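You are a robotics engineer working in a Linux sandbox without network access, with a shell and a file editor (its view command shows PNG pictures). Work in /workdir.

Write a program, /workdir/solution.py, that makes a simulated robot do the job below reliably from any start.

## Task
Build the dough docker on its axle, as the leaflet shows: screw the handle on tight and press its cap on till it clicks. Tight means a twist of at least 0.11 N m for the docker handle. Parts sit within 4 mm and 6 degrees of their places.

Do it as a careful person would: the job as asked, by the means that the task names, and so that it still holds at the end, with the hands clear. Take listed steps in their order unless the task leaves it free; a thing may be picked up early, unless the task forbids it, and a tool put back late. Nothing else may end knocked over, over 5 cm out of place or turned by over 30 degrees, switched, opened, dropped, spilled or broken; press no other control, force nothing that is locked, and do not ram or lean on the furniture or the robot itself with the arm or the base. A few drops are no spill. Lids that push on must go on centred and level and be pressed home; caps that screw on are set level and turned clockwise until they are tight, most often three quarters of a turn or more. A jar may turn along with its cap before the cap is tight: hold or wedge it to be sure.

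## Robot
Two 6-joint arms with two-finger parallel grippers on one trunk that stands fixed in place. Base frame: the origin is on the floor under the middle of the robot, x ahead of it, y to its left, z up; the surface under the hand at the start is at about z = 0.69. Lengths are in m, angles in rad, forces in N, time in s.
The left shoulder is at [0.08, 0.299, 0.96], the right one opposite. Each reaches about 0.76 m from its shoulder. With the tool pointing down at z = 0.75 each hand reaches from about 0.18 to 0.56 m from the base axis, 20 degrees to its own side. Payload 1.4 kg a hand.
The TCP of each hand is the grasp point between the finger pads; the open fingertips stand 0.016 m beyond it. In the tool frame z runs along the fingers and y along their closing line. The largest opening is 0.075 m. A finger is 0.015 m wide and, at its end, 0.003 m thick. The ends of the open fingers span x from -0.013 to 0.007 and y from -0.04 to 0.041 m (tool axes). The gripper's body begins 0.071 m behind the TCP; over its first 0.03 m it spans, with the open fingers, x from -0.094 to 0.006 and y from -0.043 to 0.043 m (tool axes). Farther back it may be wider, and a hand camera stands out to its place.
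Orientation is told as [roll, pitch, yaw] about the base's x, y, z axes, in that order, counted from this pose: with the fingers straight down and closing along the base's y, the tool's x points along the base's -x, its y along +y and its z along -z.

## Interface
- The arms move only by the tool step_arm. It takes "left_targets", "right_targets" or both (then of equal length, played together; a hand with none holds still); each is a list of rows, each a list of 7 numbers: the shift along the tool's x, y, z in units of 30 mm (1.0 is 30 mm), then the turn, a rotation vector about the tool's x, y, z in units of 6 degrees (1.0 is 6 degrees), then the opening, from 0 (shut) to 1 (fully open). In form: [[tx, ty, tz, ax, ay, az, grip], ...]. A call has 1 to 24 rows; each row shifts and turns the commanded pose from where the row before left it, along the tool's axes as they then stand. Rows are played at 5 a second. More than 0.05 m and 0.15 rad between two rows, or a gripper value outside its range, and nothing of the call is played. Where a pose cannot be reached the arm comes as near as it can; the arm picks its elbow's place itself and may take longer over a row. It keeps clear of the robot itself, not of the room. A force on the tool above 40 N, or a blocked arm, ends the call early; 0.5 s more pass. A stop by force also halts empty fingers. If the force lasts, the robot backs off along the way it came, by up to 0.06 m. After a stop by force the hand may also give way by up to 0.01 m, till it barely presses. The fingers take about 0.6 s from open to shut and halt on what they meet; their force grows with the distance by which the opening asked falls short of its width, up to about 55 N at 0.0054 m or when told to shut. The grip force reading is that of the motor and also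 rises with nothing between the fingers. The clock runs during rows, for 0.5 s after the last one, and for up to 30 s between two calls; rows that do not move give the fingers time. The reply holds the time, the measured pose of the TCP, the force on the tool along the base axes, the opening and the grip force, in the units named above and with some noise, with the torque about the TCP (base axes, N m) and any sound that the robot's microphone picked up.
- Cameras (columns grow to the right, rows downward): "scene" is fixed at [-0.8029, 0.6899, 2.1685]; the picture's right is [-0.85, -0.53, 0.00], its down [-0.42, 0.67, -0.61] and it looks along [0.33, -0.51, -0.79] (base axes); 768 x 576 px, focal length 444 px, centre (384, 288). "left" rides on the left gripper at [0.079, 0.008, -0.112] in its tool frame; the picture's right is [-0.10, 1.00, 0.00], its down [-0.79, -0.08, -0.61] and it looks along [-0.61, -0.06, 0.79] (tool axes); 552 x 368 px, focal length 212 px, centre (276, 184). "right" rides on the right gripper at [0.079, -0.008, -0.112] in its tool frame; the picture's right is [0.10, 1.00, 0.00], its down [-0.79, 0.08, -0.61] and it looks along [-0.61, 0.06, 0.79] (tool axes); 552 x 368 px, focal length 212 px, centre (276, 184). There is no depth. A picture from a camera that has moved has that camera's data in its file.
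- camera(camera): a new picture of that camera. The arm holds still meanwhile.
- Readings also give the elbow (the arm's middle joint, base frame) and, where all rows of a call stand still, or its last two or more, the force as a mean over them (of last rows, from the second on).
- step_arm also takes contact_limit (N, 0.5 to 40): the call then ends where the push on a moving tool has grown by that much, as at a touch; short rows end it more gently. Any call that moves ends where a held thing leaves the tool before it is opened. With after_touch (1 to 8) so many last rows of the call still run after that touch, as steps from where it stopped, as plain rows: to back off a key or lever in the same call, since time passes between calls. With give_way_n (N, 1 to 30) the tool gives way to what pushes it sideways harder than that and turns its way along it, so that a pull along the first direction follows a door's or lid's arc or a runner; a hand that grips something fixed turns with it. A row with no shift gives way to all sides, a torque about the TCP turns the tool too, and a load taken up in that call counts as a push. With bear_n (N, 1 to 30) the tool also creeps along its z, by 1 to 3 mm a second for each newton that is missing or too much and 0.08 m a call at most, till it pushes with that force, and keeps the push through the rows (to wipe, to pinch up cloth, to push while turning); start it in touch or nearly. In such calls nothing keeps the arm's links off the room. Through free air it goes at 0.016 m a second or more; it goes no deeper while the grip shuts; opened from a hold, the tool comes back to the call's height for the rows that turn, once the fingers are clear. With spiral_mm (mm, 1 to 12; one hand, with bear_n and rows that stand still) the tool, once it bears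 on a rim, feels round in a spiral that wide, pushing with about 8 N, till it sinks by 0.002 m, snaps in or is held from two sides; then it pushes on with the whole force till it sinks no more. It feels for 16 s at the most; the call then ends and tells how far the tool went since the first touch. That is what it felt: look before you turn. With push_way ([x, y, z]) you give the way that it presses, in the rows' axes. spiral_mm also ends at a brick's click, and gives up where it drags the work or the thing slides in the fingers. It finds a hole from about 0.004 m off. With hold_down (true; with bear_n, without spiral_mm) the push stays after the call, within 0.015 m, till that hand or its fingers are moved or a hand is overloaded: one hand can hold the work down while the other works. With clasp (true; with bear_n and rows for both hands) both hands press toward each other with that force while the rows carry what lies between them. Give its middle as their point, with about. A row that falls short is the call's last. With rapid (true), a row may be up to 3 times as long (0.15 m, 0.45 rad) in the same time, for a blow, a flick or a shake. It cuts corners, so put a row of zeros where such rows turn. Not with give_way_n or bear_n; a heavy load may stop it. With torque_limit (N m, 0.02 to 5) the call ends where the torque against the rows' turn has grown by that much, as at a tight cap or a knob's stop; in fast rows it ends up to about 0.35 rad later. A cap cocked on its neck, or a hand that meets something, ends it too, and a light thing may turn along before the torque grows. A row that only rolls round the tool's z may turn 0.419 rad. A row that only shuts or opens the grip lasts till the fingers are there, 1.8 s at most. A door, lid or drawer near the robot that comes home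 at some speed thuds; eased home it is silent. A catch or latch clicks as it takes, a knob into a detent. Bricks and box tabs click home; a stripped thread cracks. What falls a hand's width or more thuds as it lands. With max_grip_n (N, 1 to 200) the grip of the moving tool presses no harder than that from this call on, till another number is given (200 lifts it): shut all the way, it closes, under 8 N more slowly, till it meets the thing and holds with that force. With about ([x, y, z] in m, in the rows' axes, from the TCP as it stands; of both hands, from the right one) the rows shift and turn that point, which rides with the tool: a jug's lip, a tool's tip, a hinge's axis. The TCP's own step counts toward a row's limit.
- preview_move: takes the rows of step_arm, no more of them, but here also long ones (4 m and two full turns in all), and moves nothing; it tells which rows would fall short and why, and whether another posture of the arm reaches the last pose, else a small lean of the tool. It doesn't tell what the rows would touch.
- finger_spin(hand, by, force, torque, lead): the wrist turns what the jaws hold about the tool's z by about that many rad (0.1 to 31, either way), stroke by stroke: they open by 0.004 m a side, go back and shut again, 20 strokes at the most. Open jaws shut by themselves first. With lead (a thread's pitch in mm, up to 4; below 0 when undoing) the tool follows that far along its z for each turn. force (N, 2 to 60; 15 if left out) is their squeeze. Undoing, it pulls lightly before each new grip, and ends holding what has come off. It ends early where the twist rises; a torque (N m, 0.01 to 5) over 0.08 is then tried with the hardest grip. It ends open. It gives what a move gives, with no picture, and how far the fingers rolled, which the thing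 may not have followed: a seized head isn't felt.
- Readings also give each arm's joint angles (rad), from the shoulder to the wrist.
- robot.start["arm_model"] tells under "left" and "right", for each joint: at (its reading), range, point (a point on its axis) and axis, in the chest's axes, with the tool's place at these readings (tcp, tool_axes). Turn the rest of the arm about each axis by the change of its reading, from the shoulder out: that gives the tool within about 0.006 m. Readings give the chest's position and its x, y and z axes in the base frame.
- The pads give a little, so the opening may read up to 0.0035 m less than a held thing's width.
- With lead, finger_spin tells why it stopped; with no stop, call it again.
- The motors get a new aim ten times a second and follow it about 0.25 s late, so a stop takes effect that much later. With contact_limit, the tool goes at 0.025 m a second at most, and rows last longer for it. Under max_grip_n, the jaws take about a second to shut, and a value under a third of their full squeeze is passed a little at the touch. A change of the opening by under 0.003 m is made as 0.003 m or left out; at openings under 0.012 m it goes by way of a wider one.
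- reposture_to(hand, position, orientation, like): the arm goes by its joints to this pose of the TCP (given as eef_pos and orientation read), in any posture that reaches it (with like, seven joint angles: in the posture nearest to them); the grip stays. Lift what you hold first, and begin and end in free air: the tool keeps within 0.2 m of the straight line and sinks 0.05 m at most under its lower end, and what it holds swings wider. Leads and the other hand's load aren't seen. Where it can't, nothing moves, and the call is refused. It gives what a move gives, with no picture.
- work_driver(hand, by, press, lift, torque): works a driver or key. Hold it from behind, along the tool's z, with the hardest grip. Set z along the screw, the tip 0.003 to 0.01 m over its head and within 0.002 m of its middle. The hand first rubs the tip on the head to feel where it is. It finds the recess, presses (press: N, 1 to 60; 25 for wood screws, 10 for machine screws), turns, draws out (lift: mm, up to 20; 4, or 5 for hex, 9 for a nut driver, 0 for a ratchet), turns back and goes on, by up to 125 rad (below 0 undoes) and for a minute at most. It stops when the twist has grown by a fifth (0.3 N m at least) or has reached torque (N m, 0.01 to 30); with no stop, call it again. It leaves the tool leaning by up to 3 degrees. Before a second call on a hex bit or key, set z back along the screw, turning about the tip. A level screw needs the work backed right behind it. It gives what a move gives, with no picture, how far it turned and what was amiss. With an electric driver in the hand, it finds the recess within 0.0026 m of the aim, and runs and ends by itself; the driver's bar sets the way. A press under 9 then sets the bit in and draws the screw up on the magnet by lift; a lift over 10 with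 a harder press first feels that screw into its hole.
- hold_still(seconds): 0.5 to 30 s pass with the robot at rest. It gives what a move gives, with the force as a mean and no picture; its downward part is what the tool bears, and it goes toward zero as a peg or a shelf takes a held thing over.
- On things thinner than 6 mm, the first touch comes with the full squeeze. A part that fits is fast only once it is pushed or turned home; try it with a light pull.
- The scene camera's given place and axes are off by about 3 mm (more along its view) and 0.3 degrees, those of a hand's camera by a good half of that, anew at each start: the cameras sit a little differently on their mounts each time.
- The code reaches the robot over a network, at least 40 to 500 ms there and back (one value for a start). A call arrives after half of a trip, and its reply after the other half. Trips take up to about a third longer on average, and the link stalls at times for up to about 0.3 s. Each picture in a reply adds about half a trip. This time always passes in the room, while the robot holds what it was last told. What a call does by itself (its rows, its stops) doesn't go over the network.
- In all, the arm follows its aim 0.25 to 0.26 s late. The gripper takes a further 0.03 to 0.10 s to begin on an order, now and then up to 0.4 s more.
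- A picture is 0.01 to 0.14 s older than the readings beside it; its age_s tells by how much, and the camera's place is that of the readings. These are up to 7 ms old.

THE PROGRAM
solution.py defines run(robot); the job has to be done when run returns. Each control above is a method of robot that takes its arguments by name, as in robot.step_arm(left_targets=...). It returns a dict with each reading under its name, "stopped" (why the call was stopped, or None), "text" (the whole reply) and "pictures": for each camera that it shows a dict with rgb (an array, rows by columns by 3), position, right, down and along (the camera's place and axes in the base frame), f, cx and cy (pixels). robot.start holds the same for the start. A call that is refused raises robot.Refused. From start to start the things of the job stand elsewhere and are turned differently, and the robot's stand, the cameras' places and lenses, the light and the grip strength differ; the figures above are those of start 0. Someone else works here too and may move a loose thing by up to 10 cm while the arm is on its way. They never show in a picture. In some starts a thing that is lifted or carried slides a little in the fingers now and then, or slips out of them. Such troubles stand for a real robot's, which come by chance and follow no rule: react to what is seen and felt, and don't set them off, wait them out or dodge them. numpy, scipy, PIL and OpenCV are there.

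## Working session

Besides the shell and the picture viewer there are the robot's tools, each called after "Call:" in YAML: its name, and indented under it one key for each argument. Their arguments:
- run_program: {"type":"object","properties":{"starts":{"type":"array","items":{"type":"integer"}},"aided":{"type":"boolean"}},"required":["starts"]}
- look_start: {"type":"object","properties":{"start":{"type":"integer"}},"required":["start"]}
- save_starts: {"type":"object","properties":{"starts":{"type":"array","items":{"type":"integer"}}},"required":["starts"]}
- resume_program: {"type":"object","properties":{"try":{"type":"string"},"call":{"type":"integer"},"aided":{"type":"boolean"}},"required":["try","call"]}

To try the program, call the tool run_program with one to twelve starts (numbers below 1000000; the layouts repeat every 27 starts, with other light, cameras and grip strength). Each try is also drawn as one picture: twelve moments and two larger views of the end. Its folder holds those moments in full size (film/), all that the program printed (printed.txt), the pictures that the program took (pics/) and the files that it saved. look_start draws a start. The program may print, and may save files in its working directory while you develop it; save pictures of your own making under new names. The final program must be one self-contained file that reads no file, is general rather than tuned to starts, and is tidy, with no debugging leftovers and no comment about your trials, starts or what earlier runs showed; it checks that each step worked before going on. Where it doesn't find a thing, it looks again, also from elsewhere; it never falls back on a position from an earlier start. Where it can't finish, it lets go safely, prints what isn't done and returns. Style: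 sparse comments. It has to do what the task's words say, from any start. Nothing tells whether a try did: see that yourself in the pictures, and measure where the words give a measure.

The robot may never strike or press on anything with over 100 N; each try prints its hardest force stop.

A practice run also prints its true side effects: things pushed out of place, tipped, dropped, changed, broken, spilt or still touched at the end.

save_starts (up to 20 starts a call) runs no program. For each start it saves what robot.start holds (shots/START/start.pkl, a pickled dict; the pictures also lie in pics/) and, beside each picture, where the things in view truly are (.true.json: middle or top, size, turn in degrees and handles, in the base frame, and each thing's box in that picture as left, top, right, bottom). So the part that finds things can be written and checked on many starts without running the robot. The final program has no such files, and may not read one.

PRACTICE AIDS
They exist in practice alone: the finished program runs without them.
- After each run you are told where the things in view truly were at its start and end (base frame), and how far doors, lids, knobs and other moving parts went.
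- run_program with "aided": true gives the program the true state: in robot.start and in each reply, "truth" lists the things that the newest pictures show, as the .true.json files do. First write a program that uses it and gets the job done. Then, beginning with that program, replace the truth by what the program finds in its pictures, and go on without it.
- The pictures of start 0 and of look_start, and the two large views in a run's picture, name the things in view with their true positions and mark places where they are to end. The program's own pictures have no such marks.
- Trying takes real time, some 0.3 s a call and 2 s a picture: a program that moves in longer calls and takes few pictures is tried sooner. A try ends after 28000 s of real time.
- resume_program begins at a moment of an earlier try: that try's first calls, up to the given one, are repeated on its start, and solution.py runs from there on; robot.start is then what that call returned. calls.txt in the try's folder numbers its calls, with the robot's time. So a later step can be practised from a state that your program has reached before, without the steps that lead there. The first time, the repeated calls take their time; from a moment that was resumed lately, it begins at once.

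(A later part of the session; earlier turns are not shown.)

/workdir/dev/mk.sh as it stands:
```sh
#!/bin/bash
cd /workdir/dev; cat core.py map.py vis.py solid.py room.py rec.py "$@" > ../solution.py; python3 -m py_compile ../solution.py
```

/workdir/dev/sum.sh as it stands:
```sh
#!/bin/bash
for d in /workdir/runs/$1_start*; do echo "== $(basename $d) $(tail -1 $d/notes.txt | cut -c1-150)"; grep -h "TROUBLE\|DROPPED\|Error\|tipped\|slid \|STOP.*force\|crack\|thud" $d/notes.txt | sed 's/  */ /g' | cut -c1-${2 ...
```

```bash
cd /workdir; cat dev/core.py; cat dev/x7.py dev/rec.py
```

```text
"""Build the dough docker: thread flanges, wheels and spacers on the axle, screw the handle on, press the cap home."""
import itertools
from collections import Counter
from contextlib import suppress
from functools import cached_property

import cv2
import numpy as np
from scipy.spatial.transform import Rotation

COUNTER, BOARD = 0.69, 0.702
BOARD_HALF = np.array([0.19, 0.42])
# Heights of the block's top, the axle's collar, its shoulder and its tip.
BLOCK, COLLAR, SHOULDER, TIP = BOARD + np.array([0.045, 0.0725, 0.205, 0.217])
UP = np.array([0.0, 0.0, 1.0])
DOWN = np.diag([-1.0, 1.0, -1.0])
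OPENING, TOUCH = 0.075, 4.0


class Trouble(Exception):
    """A step did not work."""


class Dropped(Trouble):
    """The held thing is gone."""

    def __init__(self, kind, place):
        super().__init__(f'the {kind} slipped out of the fingers')
        self.kind, self.place = kind, place


def rot(v):
    return cv2.Rodrigues(np.asarray(v, float))[0]


def turn_of(R):
    return Rotation.from_matrix(R).as_rotvec()


def cross(a, b):
    return a[..., [1, 2, 0]] * b[..., [2, 0, 1]] - a[..., [2, 0, 1]] * b[..., [1, 2, 0]]


def norm(v):
    return np.linalg.norm(v, axis=-1)


def wrap(angle, period=2 * np.pi):
    return (angle + period / 2) % period - period / 2


def heading(yaw):
    return np.array([np.cos(yaw), np.sin(yaw), 0.0])


def bearing(arm, p):
    return np.arctan2(*(p - arm.base)[1::-1])


def tool(yaw, lean, roll=0.0):
    """Tool axes with the fingers leaning toward the heading; without roll their closing line is level."""
    return rot([0, 0, yaw]) @ rot([roll, 0, 0]) @ rot([0, -lean, 0]) @ DOWN


def camera_axes(shot):
    u, _, v = np.linalg.svd(np.array([shot['right'], shot['down'], shot['along']]).T)
    return u @ v


class Arm:
    """One arm: its kinematics, a learnt model of where the hand truly is, and moves that lead the joints' friction."""

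    JOINTS = [0, 1, 3, 4, 5, 6]
    # A sliding joint trails its command by FRICTION and by STRAIN for each N m of load, give or take SCATTER.
    FRICTION = np.array([5.2, 4.5, 8.7, 14.5, 12, 12.8]) * 1e-3
    STRAIN = np.array([0, 2.5, 1.25, 0, 0, 0]) * 1e-3
    SAG = np.array([0, -0.3, -0.7, -1, 0, 0]) * 1e-3
    SCATTER = np.array([3, 3.8, 5.3, 5.5, 3.8, 4]) * 1e-3
    DRIFT = np.diag(np.repeat([5e-5, 1.2e-4], 3) ** 2)
    BACKLASH = np.array([-2.2, -1.2, 0, -0.8, -2.7, -3.3]) * 1e-3
    LEVERS = np.array([1, 1, 1, 0.2, 0.2, 0.2])
    TERMS = 54

    def __init__(self, robot, side):
        self.robot, self.side = robot, side
        start = robot.start
        model = start['arm_model'][side]
        chest, origin = np.array(start['chest axes']).T, np.array(start['chest position'])
        self.zero = np.array(model['at'])[self.JOINTS]
        self.limits = np.array(model['range'])[self.JOINTS]
        self.points = np.array(model['point'])[self.JOINTS] @ chest.T + origin
        axes = np.array(model['axis'])[self.JOINTS] @ chest.T
        self.axes = axes / norm(axes)[:, None]
        self.tcp = chest @ np.array(model['tcp']) + origin
        self.tcp_axes = rot(turn_of(chest @ np.array(model['tool_axes']).T))
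        shot = start['pictures'][side]
        self.eye = (np.array(shot['position']) - self.tcp) @ self.tcp_axes
        self.eye_axes = self.tcp_axes.T @ camera_axes(shot)
        self.base = self.points[0]
        self.theta, self.middle = np.zeros(self.TERMS), 0.0
        self.q, self.play = self.zero.copy(), np.zeros(6)
        self.grip, self.held, self.covered, self.clicks = 1.0, None, [None], 0
        self.read(start)
        self.restart(0.005)
        self.trace = []  #D

    def restart(self, spread=0.02):
        """Take the command to be about where the arm is."""
        self.anchor, _, J, _ = self.chain(self.q)
        self.aim, self.doubt = self.q, J @ J.T * spread ** 2

    def chain(self, q):
        """Tool pose, Jacobian and joint places for the readings q."""
        R, t = np.eye(3), np.zeros(3)
        points, axes = np.empty((6, 3)), np.empty((6, 3))
        for i in range(6):
            points[i], axes[i] = R @ self.points[i] + t, R @ self.axes[i]
            R = R @ rot(self.axes[i] * (q[i] - self.zero[i]))
            t = points[i] - R @ self.points[i]
        p = R @ self.tcp + t
        return p, R @ self.tcp_axes, np.vstack([cross(axes, p - points).T, axes.T]), points

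    @staticmethod
    def load(p, R, J, P):
        """The torque of the arm's weight on each joint."""
        masses = np.array([1.0, 1.0, 0.4, 0.35, 0.6])
        centres = np.array([(P[1] + P[2]) / 2, (P[2] + P[3]) / 2, P[4], P[5], p + R @ [-0.04, 0, -0.09]])
        arms = np.triu(np.ones((6, 6)))[:, 1:, None] * (centres - P[:, None])
        return 9.81 * (J[3:].T * cross(masses @ arms, -UP)).sum(1)

    def lead(self, q, way):
        """How far the command lies ahead of joints that slide this way."""
        load = self.load(*self.chain(q))
        return way * (self.FRICTION + self.STRAIN * np.abs(load)) + self.SAG * load

    def model(self, q, play=0.0):
        """True tool pose, Jacobian, true camera pose and that pose's change with each learnt term."""
        load = self.load(*self.chain(q))
        swing = q - [0, 0.7, 1.4, 0.8, 1.57, 0]
        terms = np.array([np.full(6, 0.04), 0.01 * load, 0.002 * play * np.ones(6), 0.015 * swing, 0.01 * swing ** 2])
        p, R, J, P = self.chain(q + self.BACKLASH * play + (terms * self.theta[:30].reshape(5, 6)).sum(0))
        links = np.array([P[2] - P[1], P[3] - P[2], p - P[3]])
        eye, eye_axes = p + R @ self.eye, R @ self.eye_axes
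        shifts = np.vstack([0.008 * np.eye(3), 0.003 * R.T, 0.007 * links])
        turns = np.vstack([0.012 * np.eye(3), 0.012 * R.T, 0.03 * links])
        pivots = np.vstack([[P[0]] * 3, [p] * 3, P[1:4]])
        body = np.vstack([np.hstack([shifts, 0 * shifts]), np.hstack([cross(turns, p - pivots), turns])]).T
        spin = 0.003 * eye_axes.T
        mount = np.vstack([np.hstack([0.0015 * eye_axes.T, 0 * spin]), np.hstack([cross(spin, p - eye), spin])]).T
        twist = body @ self.theta[30:48]
        p, R = p + twist[:3], rot(twist[3:]) @ R
        eye_axes = R @ self.eye_axes
        eye = p + R @ self.eye + 0.0015 * eye_axes @ self.theta[48:51]
        eye_axes = eye_axes @ rot(0.003 * self.theta[51:])
        return p + self.middle * R[:, 1], R, J, eye, eye_axes, np.hstack([J * row for row in terms] + [body, mount])

    def pose(self):
        return self.model(self.q, self.play)[:2]

    def place_of(self, point):
        p, R = self.pose()
        return p + R @ point

    def yaw(self):
        R = self.pose()[1]
        return np.arctan2(-R[0, 1], R[1, 1])

    def invert(self, p, R, q, forward, margin):
        q = np.array(q, float)
        low, high = self.limits[:, 0] + margin, self.limits[:, 1] - margin
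        low[2] = 0.35
        for _ in range(25):
            at, axes, J = forward(q)[:3]
            error = self.LEVERS * np.r_[p - at, cv2.Rodrigues(R @ axes.T)[0].ravel()]
            if norm(error) < 2e-5:
                break
            J = J * self.LEVERS[:, None]
            step = J.T @ np.linalg.solve(J @ J.T + 2e-5 * np.eye(6), error)
            moved = np.clip(q + step * min(1, 0.5 / np.abs(step).max()), low, high)
            if np.abs(moved - q).max() < 2e-5:
                break
            q = moved
        return q, norm(error)

    def solve(self, p, R, seed=None):
        """Readings that truly put the hand at this pose, or None."""
        if seed is None:
            out = p - self.base
            seed = np.array([np.arctan2(out[1], out[0]) * self.axes[0, 2], 0.7, 1.4, 0.8, 1.57, 0])
            seed, miss = self.invert(p, R, seed, self.chain, 0.0)
            if miss > 0.02:
                return None
        q, miss = self.invert(p, R, seed, self.model, 0.04)
        return q if miss < 3e-4 and q[2] > 0.42 else None

    def ease(self, q):
        """How far a posture is from a stretched elbow and from the joints' limits, scaled like a clearance."""
        if q is None:
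            return -1.0
        return min(0.08 * (q[2] - 0.5), 0.2 * (np.min([q - self.limits[:, 0], self.limits[:, 1] - q]) - 0.05))

    def blend(self, p, R):
        """The coarse joint readings, refined by a reading of the tool's pose."""
        at, axes, J, _ = self.chain(self.joints)
        J = J * self.LEVERS[:, None]
        return self.joints + np.linalg.solve(J.T @ J + 0.02 * np.eye(6), J.T @ (self.LEVERS * np.r_[p - at, turn_of(R @ axes.T)]))

    def read(self, reply):
        side = self.side
        self.joints = np.array(reply[side + '_joint angles'])[self.JOINTS]
        q = self.blend(reply[side + '_eef_pos'], Rotation.from_euler('xyz', reply[side + '_orientation']).as_matrix() @ DOWN)
        self.play = np.clip(self.play + (q - self.q) / 0.003, -1, 1)
        self.q, self.reply = q, reply
        self.width = reply[side + '_width']
        self.force = np.array(reply[side + '_contact_force'])
        self.torque = np.array(reply[side + '_ft_torque'])

    def rows(self, aims, grip):
        """step_arm rows that take the commanded pose through these joint aims."""
        rows, last = [], self.aim
        p, R = self.chain(last)[:2]
        for aim in aims:
            at, axes = self.chain(aim)[:2]
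            parts = int(max(norm(at - p) / 0.04, norm(turn_of(R.T @ axes)) / 0.13)) + 1
            for k in range(1, parts + 1):
                at, axes = self.chain(last + (aim - last) * k / parts)[:2]
                rows.append([*map(float, (at - p) @ R / 0.03), *map(float, turn_of(R.T @ axes) / np.radians(6)), grip])
                p, R = at, axes
            last = aim
        return rows

    def send(self, rows, **options):
        for first in range(0, len(rows), 24):
            try:
                self.read(self.robot.step_arm(**{self.side + '_targets': rows[first:first + 24]}, **options))
            except self.robot.Refused as refusal:
                raise Trouble(f'a move was refused ({refusal})') from None
            self.clicks += any('heard' in line and ('snap' in line or 'click' in line) for line in self.reply['text'].splitlines())
            stopped = self.reply['stopped'] or 'out of reach' in self.reply['text']
            if stopped:
                self.restart()
            if self.held and self.width < 0.6 * WIDTHS[self.held.kind]:
                kind, self.held = self.held.kind, None
                raise Dropped(kind, self.pose()[0])
            if stopped:
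                return False
        return True

    def follow(self, path, rest=3, idle=0.0, pressing=False, **options):
        """Take the readings along a joint path; the command runs ahead of each joint by its friction."""
        aims, last, turned, way = [], self.q, self.q, np.full(6, idle)
        for q in path:
            ahead = np.where(np.abs(q - last) > 3e-4, np.sign(q - last), way)
            turned, way = np.where(ahead * way < 0, last, turned), ahead
            if not aims:
                start = last + self.lead(last, way)
                aims += [(self.aim + start) / 2, start] * bool(((start - self.aim) * way).max() > 0.006)
            aims.append(q + self.lead(q, way))
            last = q
        rows, self.aim = self.rows(aims + aims[-1:] * rest, self.grip), aims[-1]
        if not self.send(rows, **options):
            return False
        moved = self.q - turned
        self.learn(np.sign(moved) * (np.abs(moved) > 0.004) * (not pressing and self.force[2] < TOUCH), len(rows))
        return True

    def learn(self, way, rows):
        """Joints that have slid lie at the edge of their friction, which tells how far the commanded pose has drifted."""
        p, _, J, _ = self.chain(self.aim)
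        carry, by_joint, slid = np.eye(6), np.linalg.inv(J), way != 0
        carry[:3, 3:] = cross(np.eye(3), p - self.anchor).T
        doubt, H = carry @ self.doubt @ carry.T + rows * self.DRIFT, by_joint[slid]
        gain = doubt @ H.T @ np.linalg.inv(H @ doubt @ H.T + np.diag(self.SCATTER[slid] ** 2))
        self.error = np.where(slid, self.aim - self.q - self.lead(self.q, way), np.nan)  #D
        self.aim = self.aim - by_joint @ gain @ (self.aim - self.q - self.lead(self.q, way))[slid]
        self.anchor, self.doubt = p, doubt - gain @ H @ doubt

    def line(self, p, R, step=0.008, seed=None):
        """Joint path along the straight line from the present true pose, or None."""
        q = self.q if seed is None else seed
        at, axes = self.model(q)[:2]
        turn = turn_of(R @ axes.T)
        count = int(max(norm(p - at) / step, norm(turn) / (5 * step))) + 1
        path = []
        for k in np.arange(1, count + 1) / count:
            q = self.solve(at + k * (p - at), rot(k * turn) @ axes, q)
            if q is None:
                return None
            path.append(q)
        return path

    def glide(self, p, R, step=0.008, **options):
        path = self.line(p, R, step)
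        if path is None:
            raise Trouble('a place is out of reach')
        return self.follow(path, **options)

    def move(self, p, R, step=0.008):
        """Go straight to a pose in free air."""
        for _ in range(3):
            if not self.glide(p, R, step):
                raise Trouble('the hand was stopped')
            if norm(self.pose()[0] - p) < 0.008:
                break
        if norm(self.pose()[0] - p) > 0.02:
            raise Trouble('the hand falls short')

    def rates(self, point, q):
        """Where a point of the tool is, and how it moves with each joint."""
        p, R, J = self.model(q, self.play)[:3]
        return p + R @ point, J[:3] + cross(J[3:].T, R @ point).T

    def drift(self, q):
        """How far the fingers go along their closing line for each unit that the shoulder lifts them."""
        _, R, J, _ = self.chain(q)
        return J[:2, 1] @ R[:2, 1] / J[2, 1]

    def nudge(self, *steps, **options):
        """Turn waist, shoulder and elbow by these small steps, one after the other."""
        path = [self.q]
        for step in filter(np.any, steps):
            path += list(path[-1] + np.linspace(0, np.r_[step, 0, 0, 0], int(np.abs(step).max() / 0.008) + 2)[1:])
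        if not self.follow(path[1:], rest=1, **options):
            raise Trouble('the hand was stopped')

    def centre(self, point, aim, above=0.0, within=0.001):
        """Set waist and elbow so that the shoulder swings a point of the tool through the aim, and wait so far above it."""
        kick = np.zeros(3)
        for _ in range(12):
            before, step = self.q, np.zeros(3)
            for _ in range(3):
                at, J = self.rates(point, before + np.r_[step, 0, 0, 0])
                step += np.linalg.solve(J[:, :3], aim - at)
            levers = norm((J[:2, :3] - np.outer(J[:2, 1] / J[2, 1], J[2, :3])).T)
            self.trace.append('(%.1f %.1f %.1f)' % (*(1e3 * step * levers)[::2], 1e3 * (self.place_of(point) - aim)[2]))  #D
            step *= np.abs(step) * levers > within * np.array([0.8, 1, 1])
            low = aim[2] + above - self.place_of(point)[2] - J[2, 2] * step[2]
            step[1] = low / J[2, 1] * (not -0.002 - 0.3 * above < low < 0.0015)
            if not step.any():
                break
            stride = step + kick * (kick * step > 0)
            self.nudge(*[stride * [0, 1, 0], stride * [1, 0, 1]][::1 if low > 0 else -1])
            kick = ((self.q - before)[:3] * np.sign(step) < 0.002) * (kick + 0.003 * np.sign(step)) * (step != 0)

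    def sink(self, point, z):
        """Lower a point of the tool by the shoulder alone, the others braced; False where it comes to bear above z."""
        lag, skid, drag, limit = 0.0, 0.0, 0.0, 0.009 + 0.3 * self.lead(self.q, 1)[1]
        for _ in range(20):
            (at, J), before = self.rates(point, self.q), self.q[1]
            if at[2] < z:
                return True
            if lag > limit or skid > 0.001 or drag > 0.0015:
                break
            # Near the shoulder the swing is flat, and a touch shows as a drag toward the robot.
            slant = norm(J[:2, 1]) / abs(J[2, 1])
            step = np.clip((z - at[2]) / J[2, 1], lag + 0.005, min(limit + 0.006, lag + 0.009 if slant > 1.1 else 1))
            self.nudge(np.array([0, step, 0]), idle=-0.5 * np.sign(J[2]) * [0, 0, 1, 1, 0, 0], pressing=True)
            lag, moved = max(before + step - self.q[1], 0), self.place_of(point) - at
            out = moved @ heading(bearing(self, at))
            skid += (moved[2] > -0.0005) * max(out, 0)
            drag += (slant > 1.1) * (slant * moved[2] - out)
            self.trace.append('%.1f/%.0f/%.1f/[%s]' % (1e3 * (self.place_of(point)[2] - z), 1e3 * lag, self.force[2], ' '.join('%.1f' % x for x in 1e3 * (self.place_of(point) - at)[:2])))  #D
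        return False

    def fingertip(self):
        """The lowest corner of the fingers, in the tool's frame."""
        corners = np.vstack([(Picture.FINGER[:3] + [0, self.width / 2, 0]) * [1, sign, 1] for sign in (-1, 1)])
        return corners[np.argmin(corners @ self.pose()[1][2])]

    def push(self, force):
        """Press straight down with this force, then ease off."""
        for newtons in (force, 1):
            way = [float(x) for x in -self.pose()[1][2]]
            self.send([[0.0] * 6 + [self.grip]] * 8, bear_n=newtons, push_way=way)
        self.restart()

    def jaws(self, width, **options):
        self.grip = float(np.clip(width / OPENING, 0, 1))
        self.send([[0.0] * 6 + [self.grip]] * 2, **options)

    def release(self, width):
        self.held = None
        self.jaws(width)

    def shoot(self):
        shot = self.robot.camera(camera=self.side)['pictures'][self.side]
        R = camera_axes(shot) @ self.eye_axes.T
        return Picture(shot, self, self.blend(shot['position'] - R @ self.eye, R))


def run(robot):
    robot = Rec(robot)
    job = Job(robot); eyes = job.eyes
    try:
        job.attempt(eyes.survey)
        job.lost += [(kind, eyes.tip.p) for kind in job.due]
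        job.attempt(job.clear_block)
        job.note('CLEARED')
        for m in job.map.marks: job.note('mark', m.kind, m.hits, m.here, m.p, m.spin, job.truth(m.p))
        def hard():
            for _ in range(4):
                job.recount()
                marks = [m for m in job.map.marks if m.here and m.kind in SHAPES and job.plan(m)[0] < SNUG]
                if not marks: return
                job.note('HARD', [(m.kind, m.p) for m in marks])
                plan = job.choose(marks)
                if plan:
                    job.pick(*plan); job.put(plan[1])
        job.attempt(hard)
        job.attempt(job.recount)
    except Exception:
        import traceback; robot.note(traceback.format_exc())
    robot.note('END', Counter(m.kind for m in job.map.marks if m.here)); robot.save(); print(' ' * 2500)


import pickle, time
class Rec:
    def __init__(s, robot):
        s._r=robot; s.start=robot.start; s.Refused=robot.Refused; s.log=[('start',{},robot.start)]; s.n=0; s.out=open('notes.txt','w')
    def __getattr__(s,n):
        f=getattr(s._r,n)
        def g(**kw):
            r=f(**kw); s.n+=1; k=dict(r)
            if r.get('pictures'):
                k['pictures']={a:dict(c,rgb=cv2.imencode('.png',c['rgb'])[1]) for a,c in r['pictures'].items()}
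            if 'truth' in r and r['truth']: s.truth=r['truth']
            s.log.append((n,kw,k))
            if r.get('stopped'): s.note('STOP',n,r['stopped'])
            extra=[l for l in r.get('text','').split('\n') if l and not l.startswith(('clock','left_','right_','chest','left joints','right joints'))]
            extra=[l for l in extra if any(w in l for w in ('heard','short','stopped','left the','meet'))]
            if extra and n!='camera': s.note('TEXT',n,' | '.join(extra))
            return r
        return g
    def note(s,*a):
        with np.printoptions(precision=4,suppress=True,linewidth=200):
            print('[%d]'%s.n,*[round(float(x),4) if isinstance(x,(float,np.floating)) else x for x in a],file=s.out,flush=True)
    def truth_near(s,p):
        T=s.__dict__.get('truth') or s.start.get('truth')
        if not T: return ''
        t=min(T,key=lambda t:norm(p-t['centre']))
        return 'TRUE %s d=%s yaw %s tilt %s'%(t['name'].split()[-1],((p-t['centre'])*1e3).round(1),t['yaw'],t['tilt'])
    def save(s):
        pickle.dump(s.log,open('log.pkl','wb'))
```

```bash
cd /workdir; dev/mk.sh job.py; cat dev/room.py
```

```text
def hand_balls(width):
    """Centres (tool axes) and radii of balls that cover the hand, fingertips first."""
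    finger = np.array([[0.001, 0.002, 0.012, 0.005], [-0.005, 0.006, -0.008, 0.011], [-0.012, 0.014, -0.032, 0.02],
                       [-0.018, 0.02, -0.058, 0.022], [-0.045, 0.01, -0.06, 0.018]]) + [0, width / 2, 0, 0]
    half = np.vstack([finger, [[x, 0.028, -0.086, 0.018] for x in (-0.08, -0.045, -0.01)]])
    body = [[-0.044, 0, -0.12, 0.045], [-0.044, 0, -0.17, 0.045], [0.03, 0, -0.12, 0.03], [0.088, 0, -0.125, 0.032]]
    return np.vstack([np.stack([half, half * [1, -1, 1, 1]], 1).reshape(-1, 4), body])


def arm_balls(arm, q, width):
    """Centres and radii of balls over the hand, its load and the forearm."""
    hand = np.vstack([hand_balls(width)] + ([arm.held.balls()] if arm.held else []))
    p, R = arm.model(q)[:2]
    return np.vstack([p + hand[:, :3] @ R.T, forearm(arm.chain(q)[3])]), np.r_[hand[:, 3], [0.05] * 4]


def forearm(joints):
    return np.array([joints[4], joints[3], 0.7 * joints[3] + 0.3 * joints[2], 0.4 * joints[3] + 0.6 * joints[2]])


def trunk_gap(arm, q):
    """How far the arm is from where the robot halts it before its own trunk, mast and shoulders."""
    guard = np.array([[x, side * y, -0.057, r] for x, y, r in ((-0.068, 0.04, 0.049), (-0.01, 0.047, 0.042)) for side in (-1, 1)]
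                     + [[0.088, 0, -0.121, 0.037], [0.046, 0, -0.116, 0.035], [-0.046, 0, -0.173, 0.055], [0, 0, 0, 0.03]])
    p, R, _, joints = arm.chain(q)
    x, y, z = np.vstack([p + guard[:, :3] @ R.T, forearm(joints)]).T
    gaps = [outside(x - 0.145, np.abs(y) - 0.43, np.abs(z - 0.825) - 0.02), np.hypot(x + 0.08, y) - 0.05,
            outside(np.hypot(x - 0.06, np.abs(y) - 0.3) - 0.055, np.abs(z - 0.95) - 0.06)]
    return (np.min(gaps, 0) - np.r_[guard[:, 3], [0.05] * 4]).min()


def outside(*sides):
    """Distance from a box or post, given the distances beyond each pair of its sides."""
    sides = np.stack(np.broadcast_arrays(*sides), -1)
    return norm(np.maximum(sides, 0)) + np.minimum(sides.max(-1), 0)


class Room:
    """What the arms must keep clear of, and routes round it."""

    TUCKED = np.array([-0.15, 1.7, 1.2])

    def __init__(self, arms):
        self.arms, self.posts, self.block = arms, {}, None

    def local(self, points):
        """Places in the board's axes, from the top of the block in its middle."""
        return (points - self.block.p) @ rot([0, 0, self.block.spin])

    def inland(self, points):
        """How far places lie inside the board's rim."""
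        return (BOARD_HALF - np.abs(self.local(points)[..., :2])).min(-1)

    def fixed(self, points, but=()):
        """Distance of each point from the posts, the block, the leaflet and the wall."""
        x, y, z = points.T
        gaps = [outside(np.hypot(x - p[0], y - p[1]) - radius, z - top)
                for name, (p, radius, top) in self.posts.items() if name not in but]
        if self.block:
            x, y, z = self.local(points).T
            gaps += [outside(np.abs(x) - 0.038, np.abs(y) - 0.038, z), 0.425 - x,
                     np.max([0.45 * (z + 0.045) - 0.89 * (x - 0.225), np.abs(y) - 0.21, z - 0.215], 0)]
        else:
            gaps.append(z - TIP)
        return np.min(gaps, 0)

    def gaps(self, arm, q, width=None, but=()):
        """Each ball's distance from the things round it and the robot itself; then its height over the board."""
        centres, radii = arm_balls(arm, q, width or (arm.width if arm.held else arm.grip * OPENING))
        gaps = [self.fixed(centres, but), trunk_gap(arm, q) + radii]
        if 'arm' not in but:
            other = self.arms[arm is self.arms[0]]
            if not np.array_equal(other.covered[0], other.q):
                other.covered = (other.q, *arm_balls(other, other.q, other.width))
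            gaps.append((norm(centres[:, None] - other.covered[1]) - other.covered[2]).min(1) - 0.015)
        return np.min(gaps, 0) - radii, centres[:, 2] - radii - BOARD

    def clearance(self, arm, q, **how):
        return min(g.min() for g in self.gaps(arm, q, **how))

    def vias(self, arm, start, goal):
        """Postures to go round by: over the straight way, and for an empty hand also drawn in toward the shoulder."""
        dice = np.random.default_rng(0)
        (p, R), (to, axes) = arm.model(start)[:2], arm.model(goal)[:2]
        vias = []
        for t in np.clip(dice.uniform(-0.3, 1.3, 90), 0, 1):
            at = p + t * (to - p) + dice.normal(size=3) * dice.uniform(0, 0.07)
            at[2] += dice.uniform() * (max(p[2], to[2], TIP) + 0.07 - at[2])
            vias.append(arm.solve(at, rot(t * turn_of(axes @ R.T)) @ R, start + t * (goal - start)))
        drawn = start + (goal - start) * np.clip(dice.uniform(-0.3, 1.3, (20 if arm.held else 120, 1)), 0, 1)
        drawn[:, 1:4] += dice.uniform(0, 1, (len(drawn), 1)) * (self.TUCKED - drawn[:, 1:4])
        drawn += dice.normal(size=drawn.shape) * [0.2, 0.15, 0.25, 0.2, 0.1, 0.1]
        vias += list(np.clip(drawn, arm.limits[:, 0] + 0.1, arm.limits[:, 1] - 0.1))
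        return [q for q in vias if q is not None and q[2] > 0.65]

    def route(self, arm, start, goal, margin):
        """Corners of a short clear way in joint space, or None."""
        ends = [(q, self.clearance(arm, q) - 0.003) for q in (start, goal)]

        def clear(q):
            return self.clearance(arm, q) > min([margin] + [gap + 2 * margin * norm(q - end) for end, gap in ends])

        def passable(a, b):
            return all(clear(q) for q in np.linspace(a, b, int(np.abs(b - a).max() / 0.04) + 2))

        def length(*corners):
            return norm(np.diff(corners, axis=0) * [1, 1, 1, 0.3, 0.3, 0.3]).sum()

        if passable(start, goal):
            return [start, goal]
        outs, backs = [], []
        for via in sorted(filter(clear, self.vias(arm, start, goal)), key=lambda q: length(start, q, goal)):
            out, back = passable(start, via), passable(goal, via)
            if out and back:
                return [start, via, goal]
            outs += [via] * out
            backs += [via] * back
        pairs = sorted(itertools.product(outs, backs), key=lambda pair: length(start, *pair, goal))
        return next(([start, a, b, goal] for a, b in pairs[:150] if passable(a, b)), None)

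    def travel(self, arm, goal):
        if goal is None:
            raise Trouble('a place is out of reach')
        corners = self.route(arm, arm.q, goal, 0.025) or self.route(arm, arm.q, goal, 0.012)
        if corners is None:
            raise Trouble('no clear way')
        path = []
        for a, b in zip(corners, corners[1:]):
            count = int(np.abs(b - a).max() / 0.055) + 2
            path += [a + (b - a) * (0.6 * t + 0.4 * t * t * (3 - 2 * t)) for t in np.arange(1, count + 1) / count] + [b]
        if not arm.follow(path):
            raise Trouble('the arm was stopped')
        if np.abs(arm.q - goal).max() > 0.03:
            arm.follow(np.linspace(arm.q, goal, 5)[1:])

    def park(self, arm):
        goal = np.r_[-0.5, self.TUCKED, 1.57, 0]
        if np.abs(arm.q - goal).max() > 0.1:
            self.travel(arm, goal)
```

Call:
run_program:
  starts: [39,35,46,47,12,19,20,8]
  aided: true

```text
start 39: the program ran to its end; ended at 4510 s after 1540 calls; force stops 0; side effects: dd wheel7 on the floor; picture: runs/028_start39/film.png
truly, at the start (base frame, m): end flange middle [0.254, 0.225, 0.706], turned -90.0 degrees; pin wheel middle [0.481, 0.341, 0.706], turned -160.0 degrees; spacer ring middle [0.469, 0.08, 0.706], turned -56.0 degrees; pin wheel middle [0.246, 0.465, 0.706], turned -57.0 degrees; spacer ring middle [0.459, 0.01, 0.706], turned -22.0 degrees; pin wheel middle [0.513, 0.531, 0.706], turned 25.0 degrees; spacer ring middle [0.474, -0.06, 0.706], turned 12.0 degrees; pin wheel middle [0.523, 0.443, 0.706], turned 174.0 degrees; spacer ring middle [0.397, 0.068, 0.706], turned -27.0 degrees; pin wheel middle [0.349, 0.428, 0.706], turned -21.0 degrees; spacer ring middle [0.379, 0.0, 0.706],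 turned 80.0 degrees; pin wheel middle [0.339, 0.547, 0.706], turned 73.0 degrees; spacer ring middle [0.394, -0.07, 0.706], turned 114.0 degrees; pin wheel middle [0.2, 0.344, 0.706], turned -20.0 degrees; end flange middle [0.254, 0.145, 0.706], turned 148.0 degrees; docker handle middle [0.434, -0.135, 0.737], turned -90.0 degrees
truly, at the end (base frame, m): pin wheel middle [0.359, 0.19, 0.788], turned 152.0 degrees; spacer ring middle [0.358, 0.19, 0.797], turned -42.0 degrees; pin wheel middle [0.359, 0.19, 0.805], turned -90.0 degrees; pin wheel middle [-0.003, 0.368, 0.004], turned -155.0 degrees; end flange middle [0.359, 0.19, 0.779], turned 171.0 degrees; docker handle middle [0.433, -0.135, 0.737], turned -90.0 degrees; handle cap middle [0.346, 0.045, 0.708], turned 102.0 degrees; floured tray middle [0.449, -0.464, 0.707], turned -90.0 degrees; docker axle middle [0.358, 0.19, 0.81], turned -90.0 degrees; long wooden board middle [0.358, 0.19, 0.718], turned -90.0 degrees

start 35: the program ran to its end; ended at 1668 s after 800 calls; force stops 0; side effects: none; picture: runs/028_start35/film.png
truly, at the start (base frame, m): end flange middle [0.254, 0.175, 0.706], turned -90.0 degrees; pin wheel middle [0.49, 0.227, 0.706], turned 62.0 degrees; spacer ring middle [0.469, 0.03, 0.706], turned -56.0 degrees; pin wheel middle [0.564, 0.419, 0.701], turned -125.0 degrees; spacer ring middle [0.459, -0.04, 0.706], turned -22.0 degrees; pin wheel middle [0.274, 0.446, 0.706], turned 34.0 degrees; spacer ring middle [0.474, -0.11, 0.706], turned 12.0 degrees; pin wheel middle [0.251, 0.351, 0.706], turned -52.0 degrees; spacer ring middle [0.346, 0.004, 0.706], turned 150.0 degrees; pin wheel middle [0.384, 0.365, 0.706], turned 63.0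 degrees; spacer ring middle [0.379, -0.05, 0.706], turned 80.0 degrees; pin wheel middle [0.37, 0.533, 0.706], turned 89.0 degrees; spacer ring middle [0.394, -0.12, 0.706], turned 114.0 degrees; pin wheel middle [0.37, 0.214, 0.706], turned -139.0 degrees; end flange middle [0.254, 0.095, 0.706], turned 148.0 degrees; docker handle middle [0.434, -0.185, 0.737], turned -90.0 degrees
truly, at the end (base frame, m): end flange middle [0.359, 0.139, 0.779], turned -63.0 degrees; pin wheel middle [0.359, 0.14, 0.805], turned 35.0 degrees; pin wheel middle [0.359, 0.14, 0.889], turned -180.0 degrees; pin wheel middle [0.359, 0.14, 0.856], turned -91.0 degrees; pin wheel middle [0.359, 0.14, 0.839], turned -121.0 degrees; pin wheel middle [0.359, 0.139, 0.822], turned -5.0 degrees; pin wheel middle [0.359, 0.14, 0.872], turned 1.0 degrees; pin wheel middle [0.359, 0.139, 0.788], turned -99.0 degrees; end flange middle [0.359, 0.14, 0.898], turned 170.0 degrees; docker handle middle [0.359, 0.14, 0.942], turned 18.0 degrees; handle cap middle [0.359, 0.14, 0.975], turned -46.0 degrees; floured tray middle [0.459, -0.502, 0.707], turned -89.0 degrees; docker axle middle [0.359, 0.139, 0.81], turned -90.0 degrees

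start 46: the program ran to its end; ended at 3534 s after 1320 calls; force stops 0; side effects: dd wheel1 on the floor; picture: runs/028_start46/film.png
truly, at the start (base frame, m): end flange middle [0.254, 0.175, 0.706], turned -90.0 degrees; pin wheel middle [0.244, 0.34, 0.706], turned -160.0 degrees; spacer ring middle [0.469, 0.03, 0.706], turned -56.0 degrees; pin wheel middle [0.541, 0.414, 0.706], turned -45.0 degrees; spacer ring middle [0.459, -0.04, 0.706], turned -22.0 degrees; pin wheel middle [0.282, 0.426, 0.706], turned 117.0 degrees; spacer ring middle [0.474, -0.11, 0.706], turned 12.0 degrees; pin wheel middle [0.497, 0.209, 0.706], turned 12.0 degrees; spacer ring middle [0.407, -0.005, 0.706], turned -26.0 degrees; pin wheel middle [0.384, 0.365, 0.706], turned 63.0 degrees; spacer ring middle [0.379, -0.05, 0.706], turned 80.0 degrees; pin wheel middle [0.424, 0.472, 0.706], turned 60.0 degrees; spacer ring middle [0.394, -0.12, 0.706], turned 114.0 degrees; pin wheel middle [0.301, 0.538, 0.706], turned 10.0 degrees; end flange middle [0.254, 0.095, 0.706], turned 148.0 degrees; docker handle middle [0.434, -0.185, 0.737], turned -90.0 degrees
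truly, at the end (base frame, m): pin wheel middle [0.011, 0.439, 0.004], turned 99.0 degrees; spacer ring middle [0.359, 0.139, 0.814], turned -96.0 degrees; pin wheel middle [0.359, 0.14, 0.805], turned -93.0 degrees; pin wheel middle [0.359, 0.139, 0.788], turned -27.0 degrees; spacer ring middle [0.36, 0.14, 0.797], turned -42.0 degrees; pin wheel middle [0.359, 0.14, 0.839], turned 4.0 degrees; spacer ring middle [0.359, 0.14, 0.83], turned 84.0 degrees; pin wheel middle [0.359, 0.139, 0.822], turned 3.0 degrees; pin wheel middle [0.359, 0.14, 0.856], turned -80.0 degrees; end flange middle [0.36, 0.14, 0.779], turned -169.0 degrees; docker handle middle [0.434, -0.185, 0.737], turned -90.0 degrees; handle cap middle [0.312, 0.015, 0.708], turned -179.0 degrees; floured tray middle [0.46, -0.506, 0.707], turned -87.0 degrees; docker axle middle [0.359, 0.14, 0.81], turned -90.0 degrees

start 47: the program ran to its end; ended at 4213 s after 1552 calls; force stops 0; side effects: dd wheel4 on the floor; picture: runs/028_start47/film.png
truly, at the start (base frame, m): end flange middle [0.304, 0.175, 0.706], turned -90.0 degrees; pin wheel middle [0.376, 0.24, 0.706], turned 0.0 degrees; spacer ring middle [0.519, 0.03, 0.706], turned -56.0 degrees; spacer ring middle [0.509, -0.04, 0.706], turned -22.0 degrees; pin wheel middle [0.585, 0.514, 0.706], turned 170.0 degrees; spacer ring middle [0.524, -0.11, 0.706], turned 12.0 degrees; pin wheel middle [0.236, 0.251, 0.706], turned -90.0 degrees; spacer ring middle [0.396, 0.034, 0.706], turned -153.0 degrees; pin wheel middle [0.398, 0.377, 0.706], turned 166.0 degrees; spacer ring middle [0.429, -0.05, 0.706], turned 80.0 degrees; pin wheel middle [0.357, 0.54, 0.706], turned 56.0 degrees; spacer ring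 middle [0.444, -0.12, 0.706], turned 114.0 degrees; pin wheel middle [0.282, 0.376, 0.706], turned -42.0 degrees; end flange middle [0.304, 0.095, 0.706], turned 148.0 degrees; docker handle middle [0.484, -0.185, 0.737], turned -90.0 degrees; handle cap middle [0.486, 0.128, 0.708], turned -16.0 degrees
truly, at the end (base frame, m): pin wheel middle [0.409, 0.14, 0.788], turned -30.0 degrees; spacer ring middle [0.409, 0.14, 0.814], turned -80.0 degrees; pin wheel middle [0.409, 0.14, 0.822], turned -32.0 degrees; spacer ring middle [0.409, 0.14, 0.847], turned -31.0 degrees; pin wheel middle [0.409, 0.14, 0.873], turned 119.0 degrees; spacer ring middle [0.409, 0.14, 0.797], turned -143.0 degrees; pin wheel middle [0.409, 0.14, 0.805], turned 136.0 degrees; spacer ring middle [0.409, 0.14, 0.83], turned 76.0 degrees; pin wheel middle [0.409, 0.14, 0.839], turned -32.0 degrees; pin wheel middle [0.409, 0.14, 0.856], turned -149.0 degrees; end flange middle [0.409, 0.14, 0.779], turned 153.0 degrees; docker handle middle [0.484, -0.185, 0.737], turned -90.0 degrees; handle cap middle [0.452, 0.217, 0.708], turned -24.0 degrees; floured tray middle [0.496, -0.528, 0.707], turned -90.0 degrees; docker axle middle [0.409, 0.14, 0.81], turned -90.0 degrees

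start 12: the program ran to its end; ended at 1335 s after 619 calls; force stops 0; side effects: none; picture: runs/028_start12/film.png
truly, at the start (base frame, m): end flange middle [0.254, 0.225, 0.706], turned -90.0 degrees; pin wheel middle [0.481, 0.341, 0.706], turned -160.0 degrees; spacer ring middle [0.469, 0.08, 0.706], turned -56.0 degrees; pin wheel middle [0.246, 0.465, 0.706], turned -57.0 degrees; spacer ring middle [0.459, 0.01, 0.706], turned -22.0 degrees; pin wheel middle [0.513, 0.531, 0.706], turned 25.0 degrees; spacer ring middle [0.474, -0.06, 0.706], turned 12.0 degrees; pin wheel middle [0.523, 0.443, 0.706], turned 174.0 degrees; spacer ring middle [0.397, 0.068, 0.706], turned -27.0 degrees; pin wheel middle [0.349, 0.428, 0.706], turned -21.0 degrees; spacer ring middle [0.379, 0.0, 0.706], turned 80.0 degrees; pin wheel middle [0.339, 0.547, 0.706], turned 73.0 degrees; spacer ring middle [0.394, -0.07, 0.706], turned 114.0 degrees; pin wheel middle [0.2, 0.344, 0.706], turned -20.0 degrees; end flange middle [0.254, 0.145, 0.706], turned 148.0 degrees; docker handle middle [0.434, -0.135, 0.737], turned -90.0 degrees
truly, at the end (base frame, m): end flange middle [0.254, 0.225, 0.706], turned -90.0 degrees; pin wheel middle [0.359, 0.19, 0.788], turned 151.0 degrees; pin wheel middle [0.36, 0.189, 0.822], turned 118.0 degrees; spacer ring middle [0.359, 0.19, 0.797], turned -41.0 degrees; pin wheel middle [0.359, 0.189, 0.805], turned -83.0 degrees; spacer ring middle [0.36, 0.189, 0.814], turned 82.0 degrees; pin wheel middle [0.359, 0.19, 0.839], turned 4.0 degrees; pin wheel middle [0.171, 0.339, 0.706], turned -17.0 degrees; end flange middle [0.359, 0.19, 0.779], turned 171.0 degrees; docker handle middle [0.434, -0.135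, 0.737], turned -90.0 degrees; docker axle middle [0.359, 0.19, 0.81], turned -90.0 degrees; floured tray middle [0.449, -0.464, 0.707], turned -90.0 degrees; long wooden board middle [0.359, 0.19, 0.718], turned -90.0 degrees

start 19: the program ran to its end; ended at 1831 s after 868 calls; force stops 0; side effects: none; picture: runs/028_start19/film.png
truly, at the start (base frame, m): end flange middle [0.254, 0.175, 0.706], turned -90.0 degrees; pin wheel middle [0.244, 0.34, 0.706], turned -160.0 degrees; spacer ring middle [0.469, 0.03, 0.706], turned -56.0 degrees; pin wheel middle [0.541, 0.414, 0.706], turned -45.0 degrees; spacer ring middle [0.459, -0.04, 0.706], turned -22.0 degrees; pin wheel middle [0.282, 0.426, 0.706], turned 117.0 degrees; spacer ring middle [0.474, -0.11, 0.706], turned 12.0 degrees; pin wheel middle [0.497, 0.209, 0.706], turned 12.0 degrees; spacer ring middle [0.407, -0.005, 0.706], turned -26.0 degrees; pin wheel middle [0.384, 0.365, 0.706], turned 63.0 degrees; spacer ring middle [0.379, -0.05, 0.706], turned 80.0 degrees; pin wheel middle [0.424, 0.472, 0.706], turned 60.0 degrees; spacer ring middle [0.394, -0.12, 0.706], turned 114.0 degrees; pin wheel middle [0.301, 0.538, 0.706], turned 10.0 degrees; end flange middle [0.254, 0.095, 0.706], turned 148.0 degrees; docker handle middle [0.434, -0.185, 0.737], turned -90.0 degrees
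truly, at the end (base frame, m): end flange middle [0.359, 0.139, 0.898], turned -65.0 degrees; pin wheel middle [0.359, 0.139, 0.889], turned 179.0 degrees; pin wheel middle [0.358, 0.14, 0.805], turned -94.0 degrees; pin wheel middle [0.358, 0.14, 0.855], turned -1.0 degrees; pin wheel middle [0.358, 0.14, 0.788], turned -29.0 degrees; pin wheel middle [0.358, 0.139, 0.839], turned 3.0 degrees; pin wheel middle [0.358, 0.14, 0.822], turned 6.0 degrees; pin wheel middle [0.358, 0.14, 0.872], turned -87.0 degrees; end flange middle [0.358, 0.14, 0.779], turned -171.0 degrees; docker handle middle [0.359, 0.14, 0.942], turned 16.0 degrees; handle cap middle [0.359, 0.14, 0.975], turned -175.0 degrees; floured tray middle [0.46, -0.505, 0.707], turned -87.0 degrees; docker axle middle [0.359, 0.14, 0.81], turned -90.0 degrees

start 20: the program ran to its end; ended at 4169 s after 1524 calls; force stops 0; side effects: none; picture: runs/028_start20/film.png
truly, at the start (base frame, m): end flange middle [0.304, 0.175, 0.706], turned -90.0 degrees; pin wheel middle [0.376, 0.24, 0.706], turned 0.0 degrees; spacer ring middle [0.519, 0.03, 0.706], turned -56.0 degrees; pin wheel middle [0.588, 0.433, 0.706], turned 20.0 degrees; spacer ring middle [0.509, -0.04, 0.706], turned -22.0 degrees; pin wheel middle [0.585, 0.514, 0.706], turned 170.0 degrees; spacer ring middle [0.524, -0.11, 0.706], turned 12.0 degrees; pin wheel middle [0.236, 0.251, 0.706], turned -90.0 degrees; spacer ring middle [0.396, 0.034, 0.706], turned -153.0 degrees; pin wheel middle [0.398, 0.377, 0.706], turned 166.0 degrees; spacer ring middle [0.429, -0.05, 0.706], turned 80.0 degrees; pin wheel middle [0.357, 0.54, 0.706], turned 56.0 degrees; spacer ring middle [0.444, -0.12, 0.706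], turned 114.0 degrees; pin wheel middle [0.282, 0.376, 0.706], turned -42.0 degrees; end flange middle [0.304, 0.095, 0.706], turned 148.0 degrees; docker handle middle [0.484, -0.185, 0.737], turned -90.0 degrees
truly, at the end (base frame, m): end flange middle [0.409, 0.14, 0.779], turned -87.0 degrees; pin wheel middle [0.41, 0.139, 0.788], turned -27.0 degrees; spacer ring middle [0.41, 0.139, 0.797], turned -84.0 degrees; pin wheel middle [0.41, 0.14, 0.839], turned -28.0 degrees; spacer ring middle [0.41, 0.139, 0.83], turned -28.0 degrees; pin wheel middle [0.409, 0.14, 0.873], turned 90.0 degrees; spacer ring middle [0.409, 0.14, 0.864], turned 43.0 degrees; pin wheel middle [0.224, 0.249, 0.706], turned -91.0 degrees; pin wheel middle [0.41, 0.139, 0.805], turned 120.0 degrees; spacer ring middle [0.409, 0.139, 0.814], turned 80.0 degrees; pin wheel middle [0.409, 0.14, 0.856], turned -29.0 degrees; spacer ring middle [0.41, 0.14, 0.847], turned 116.0 degrees; pin wheel middle [0.41, 0.14, 0.822], turned -142.0 degrees; end flange middle [0.304, 0.095, 0.706], turned 148.0 degrees; docker handle middle [0.484, -0.185, 0.737], turned -90.0 degrees; handle cap middle [0.486, 0.128, 0.708], turned -16.0 degrees

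start 8: the program ran to its end; ended at 1831 s after 820 calls; force stops 0; side effects: none; picture: runs/028_start8/film.png
truly, at the start (base frame, m): end flange middle [0.254, 0.175, 0.706], turned -90.0 degrees; pin wheel middle [0.49, 0.227, 0.706], turned 62.0 degrees; spacer ring middle [0.469, 0.03, 0.706], turned -56.0 degrees; pin wheel middle [0.564, 0.419, 0.701], turned -125.0 degrees; spacer ring middle [0.459, -0.04, 0.706], turned -22.0 degrees; pin wheel middle [0.274, 0.446, 0.706], turned 34.0 degrees; spacer ring middle [0.474, -0.11, 0.706], turned 12.0 degrees; pin wheel middle [0.251, 0.351, 0.706], turned -52.0 degrees; spacer ring middle [0.346, 0.004, 0.706], turned 150.0 degrees; pin wheel middle [0.384, 0.365, 0.706], turned 63.0 degrees; spacer ring middle [0.379, -0.05, 0.706], turned 80.0 degrees; pin wheel middle [0.37, 0.533, 0.706], turned 89.0 degrees; spacer ring middle [0.394, -0.12, 0.706], turned 114.0 degrees; pin wheel middle [0.37, 0.214, 0.706], turned -139.0 degrees; end flange middle [0.254, 0.095, 0.706], turned 148.0 degrees; docker handle middle [0.434, -0.185, 0.737], turned -90.0 degrees
truly, at the end (base frame, m): end flange middle [0.359, 0.14, 0.779], turned -65.0 degrees; pin wheel middle [0.359, 0.14, 0.805], turned 28.0 degrees; pin wheel middle [0.359, 0.14, 0.889], turned 177.0 degrees; pin wheel middle [0.359, 0.14, 0.872], turned -92.0 degrees; pin wheel middle [0.359, 0.14, 0.839], turned -151.0 degrees; pin wheel middle [0.359, 0.14, 0.822], turned -3.0 degrees; pin wheel middle [0.359, 0.14, 0.856], turned -1.0 degrees; pin wheel middle [0.358, 0.14, 0.788], turned -87.0 degrees; end flange middle [0.359, 0.14, 0.898], turned 168.0 degrees; docker handle middle [0.359, 0.14, 0.942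], turned 19.0 degrees; handle cap middle [0.359, 0.14, 0.975], turned -47.0 degrees; floured tray middle [0.459, -0.502, 0.707], turned -89.0 degrees; docker axle middle [0.359, 0.14, 0.81], turned -90.0 degrees
```

```bash
cd /workdir; ls runs | tail -10; dev/sum.sh 028 150 14
```

```text
027_start52
027_start53
028_start12
028_start19
028_start20
028_start35
028_start39
028_start46
028_start47
028_start8
== 028_start12 [619] END ['thread a wheel', 'thread a flange', 'set the handle on', 'tighten it', 'press the cap on']
[223] TEXT step_arm heard: thud | stopped in row 17 (left hand): the held thing left the tool; the commanded pose is now the measured one
[223] TROUBLE the spacer slipped out of the fingers
[460] TROUBLE the wheel is not where it was
[502] TROUBLE the wheel is not where it was
[507] TROUBLE the arm was stopped
[513] TROUBLE the wheel is not where it was
[613] TROUBLE the wheel is not where it was
[618] tipped 0.616 [0.1707 0.3397 0.7058] TRUE wheel d=[-0.3 0.7 -0.2] yaw -17.0 tilt 0
[618] TROUBLE a wheel cannot be reached
[618] TROUBLE a wheel cannot be reached
[618] TROUBLE a wheel cannot be reached
[618] TROUBLE a wheel cannot be reached
[618] TROUBLE a wheel cannot be reached
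[618] TROUBLE a wheel cannot be reached
== 028_start19 [868] END []
[80] TEXT step_arm heard: thud
[392] TROUBLE the wheel was not gripped well
[437] TROUBLE the spacer is not where it was
[510] TROUBLE the spacer is not where it was
[830] TROUBLE the cap is not where it was
== 028_start20 [1524] END ['thread a spacer', 'thread a wheel', 'thread a flange', 'set the handle on', 'tighten it', 'press the cap on']
[130] TEXT step_arm heard: thud | stopped in row 12 (left hand): the held thing left the tool; the commanded pose is now the measured one
[130] TROUBLE the spacer slipped out of the fingers
[235] TROUBLE the wheel is not where it was
[692] TROUBLE no spacer was found
[810] TROUBLE no spacer was found
[928] TROUBLE no spacer was found
[1048] TROUBLE no spacer was found
[1166] TROUBLE no spacer was found
[1284] TROUBLE no spacer was found
[1403] TROUBLE no spacer was found
[1522] TROUBLE no spacer was found
== 028_start35 [800] END []
[60] tipped 0.4424 [0.5647 0.4146 0.702 ] TRUE wheel d=[ 0.7 -4.4 1. ] yaw -125.0 tilt 22
[567] slid TRUE wheel d=[-16.8 4.3 0.8] yaw -131.0 tilt 0
== 028_start39 [1540] END ['thread a wheel', 'thread a flange', 'set the handle on', 'tighten it', 'press the cap on']
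[451] TROUBLE the wheel is not where it was
[501] TROUBLE the wheel is not where it was
[506] TROUBLE the arm was stopped
[677] TROUBLE the wheel is not where it was
[679] TEXT step_arm left hand out of reach, approached as far as the arm can: row 9 (row 9: the arm would meet the robot's body; short by 0.005 m and 
[679] TROUBLE the hand was stopped
[722] tipped 0.6344 [ 0.5705 -0.052 0.6978] TRUE handle d=[136.5 83. -39.2] yaw -90.0 tilt 0
[741] slid TRUE handle d=[ 58.1 130. -31. ] yaw -90.0 tilt 0
[824] tipped 0.6201 [0.4247 0.6213 0.6997] TRUE flange d=[171.7 396.3 -6.3] yaw -90.0 tilt 0
[826] TROUBLE the wheel is not where it was
[988] TROUBLE no wheel was found
[1109] TROUBLE no wheel was found
[1211] tipped 0.6065 [ 0.3512 -0.2616 0.6952] TRUE handle d=[ -81.8 -126.6 -41.8] yaw -90.0 tilt 0
[1218] TROUBLE the wheel is not where it was
== 028_start46 [1320] END ['thread a wheel', 'thread a flange', 'set the handle on', 'tighten it', 'press the cap on']
[361] TROUBLE the wheel slipped out of the fingers
[408] TROUBLE the wheel was not gripped well
[572] TROUBLE the wheel is not where it was
[617] TEXT step_arm heard: thud
[617] TROUBLE the wheel was not gripped well
[621] TROUBLE the wheel is not where it was
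[794] TROUBLE no wheel was found
[925] TROUBLE no wheel was found
[1056] TROUBLE no wheel was found
[1187] TROUBLE no wheel was found
[1318] TROUBLE no wheel was found
== 028_start47 [1552] END ['thread a wheel', 'thread a flange', 'set the handle on', 'tighten it', 'press the cap on']
[73] TROUBLE the flange is not where it was
[440] TROUBLE the wheel was not gripped well
[469] TROUBLE the wheel is not where it was
[647] TEXT step_arm heard: thud
[648] TROUBLE the wheel is not where it was
[821] TROUBLE no wheel was found
[943] TROUBLE no wheel was found
[1064] TROUBLE no wheel was found
[1187] TROUBLE no wheel was found
[1308] TROUBLE no wheel was found
[1429] TROUBLE no wheel was found
[1550] TROUBLE no wheel was found
== 028_start8 [820] END []
[60] tipped 0.5769 [0.5656 0.4138 0.7019] TRUE wheel d=[ 1.6 -5.2 0.9] yaw -125.0 tilt 22
[561] slid TRUE wheel d=[-18.5 3.3 0.4] yaw -131.0 tilt 0
```

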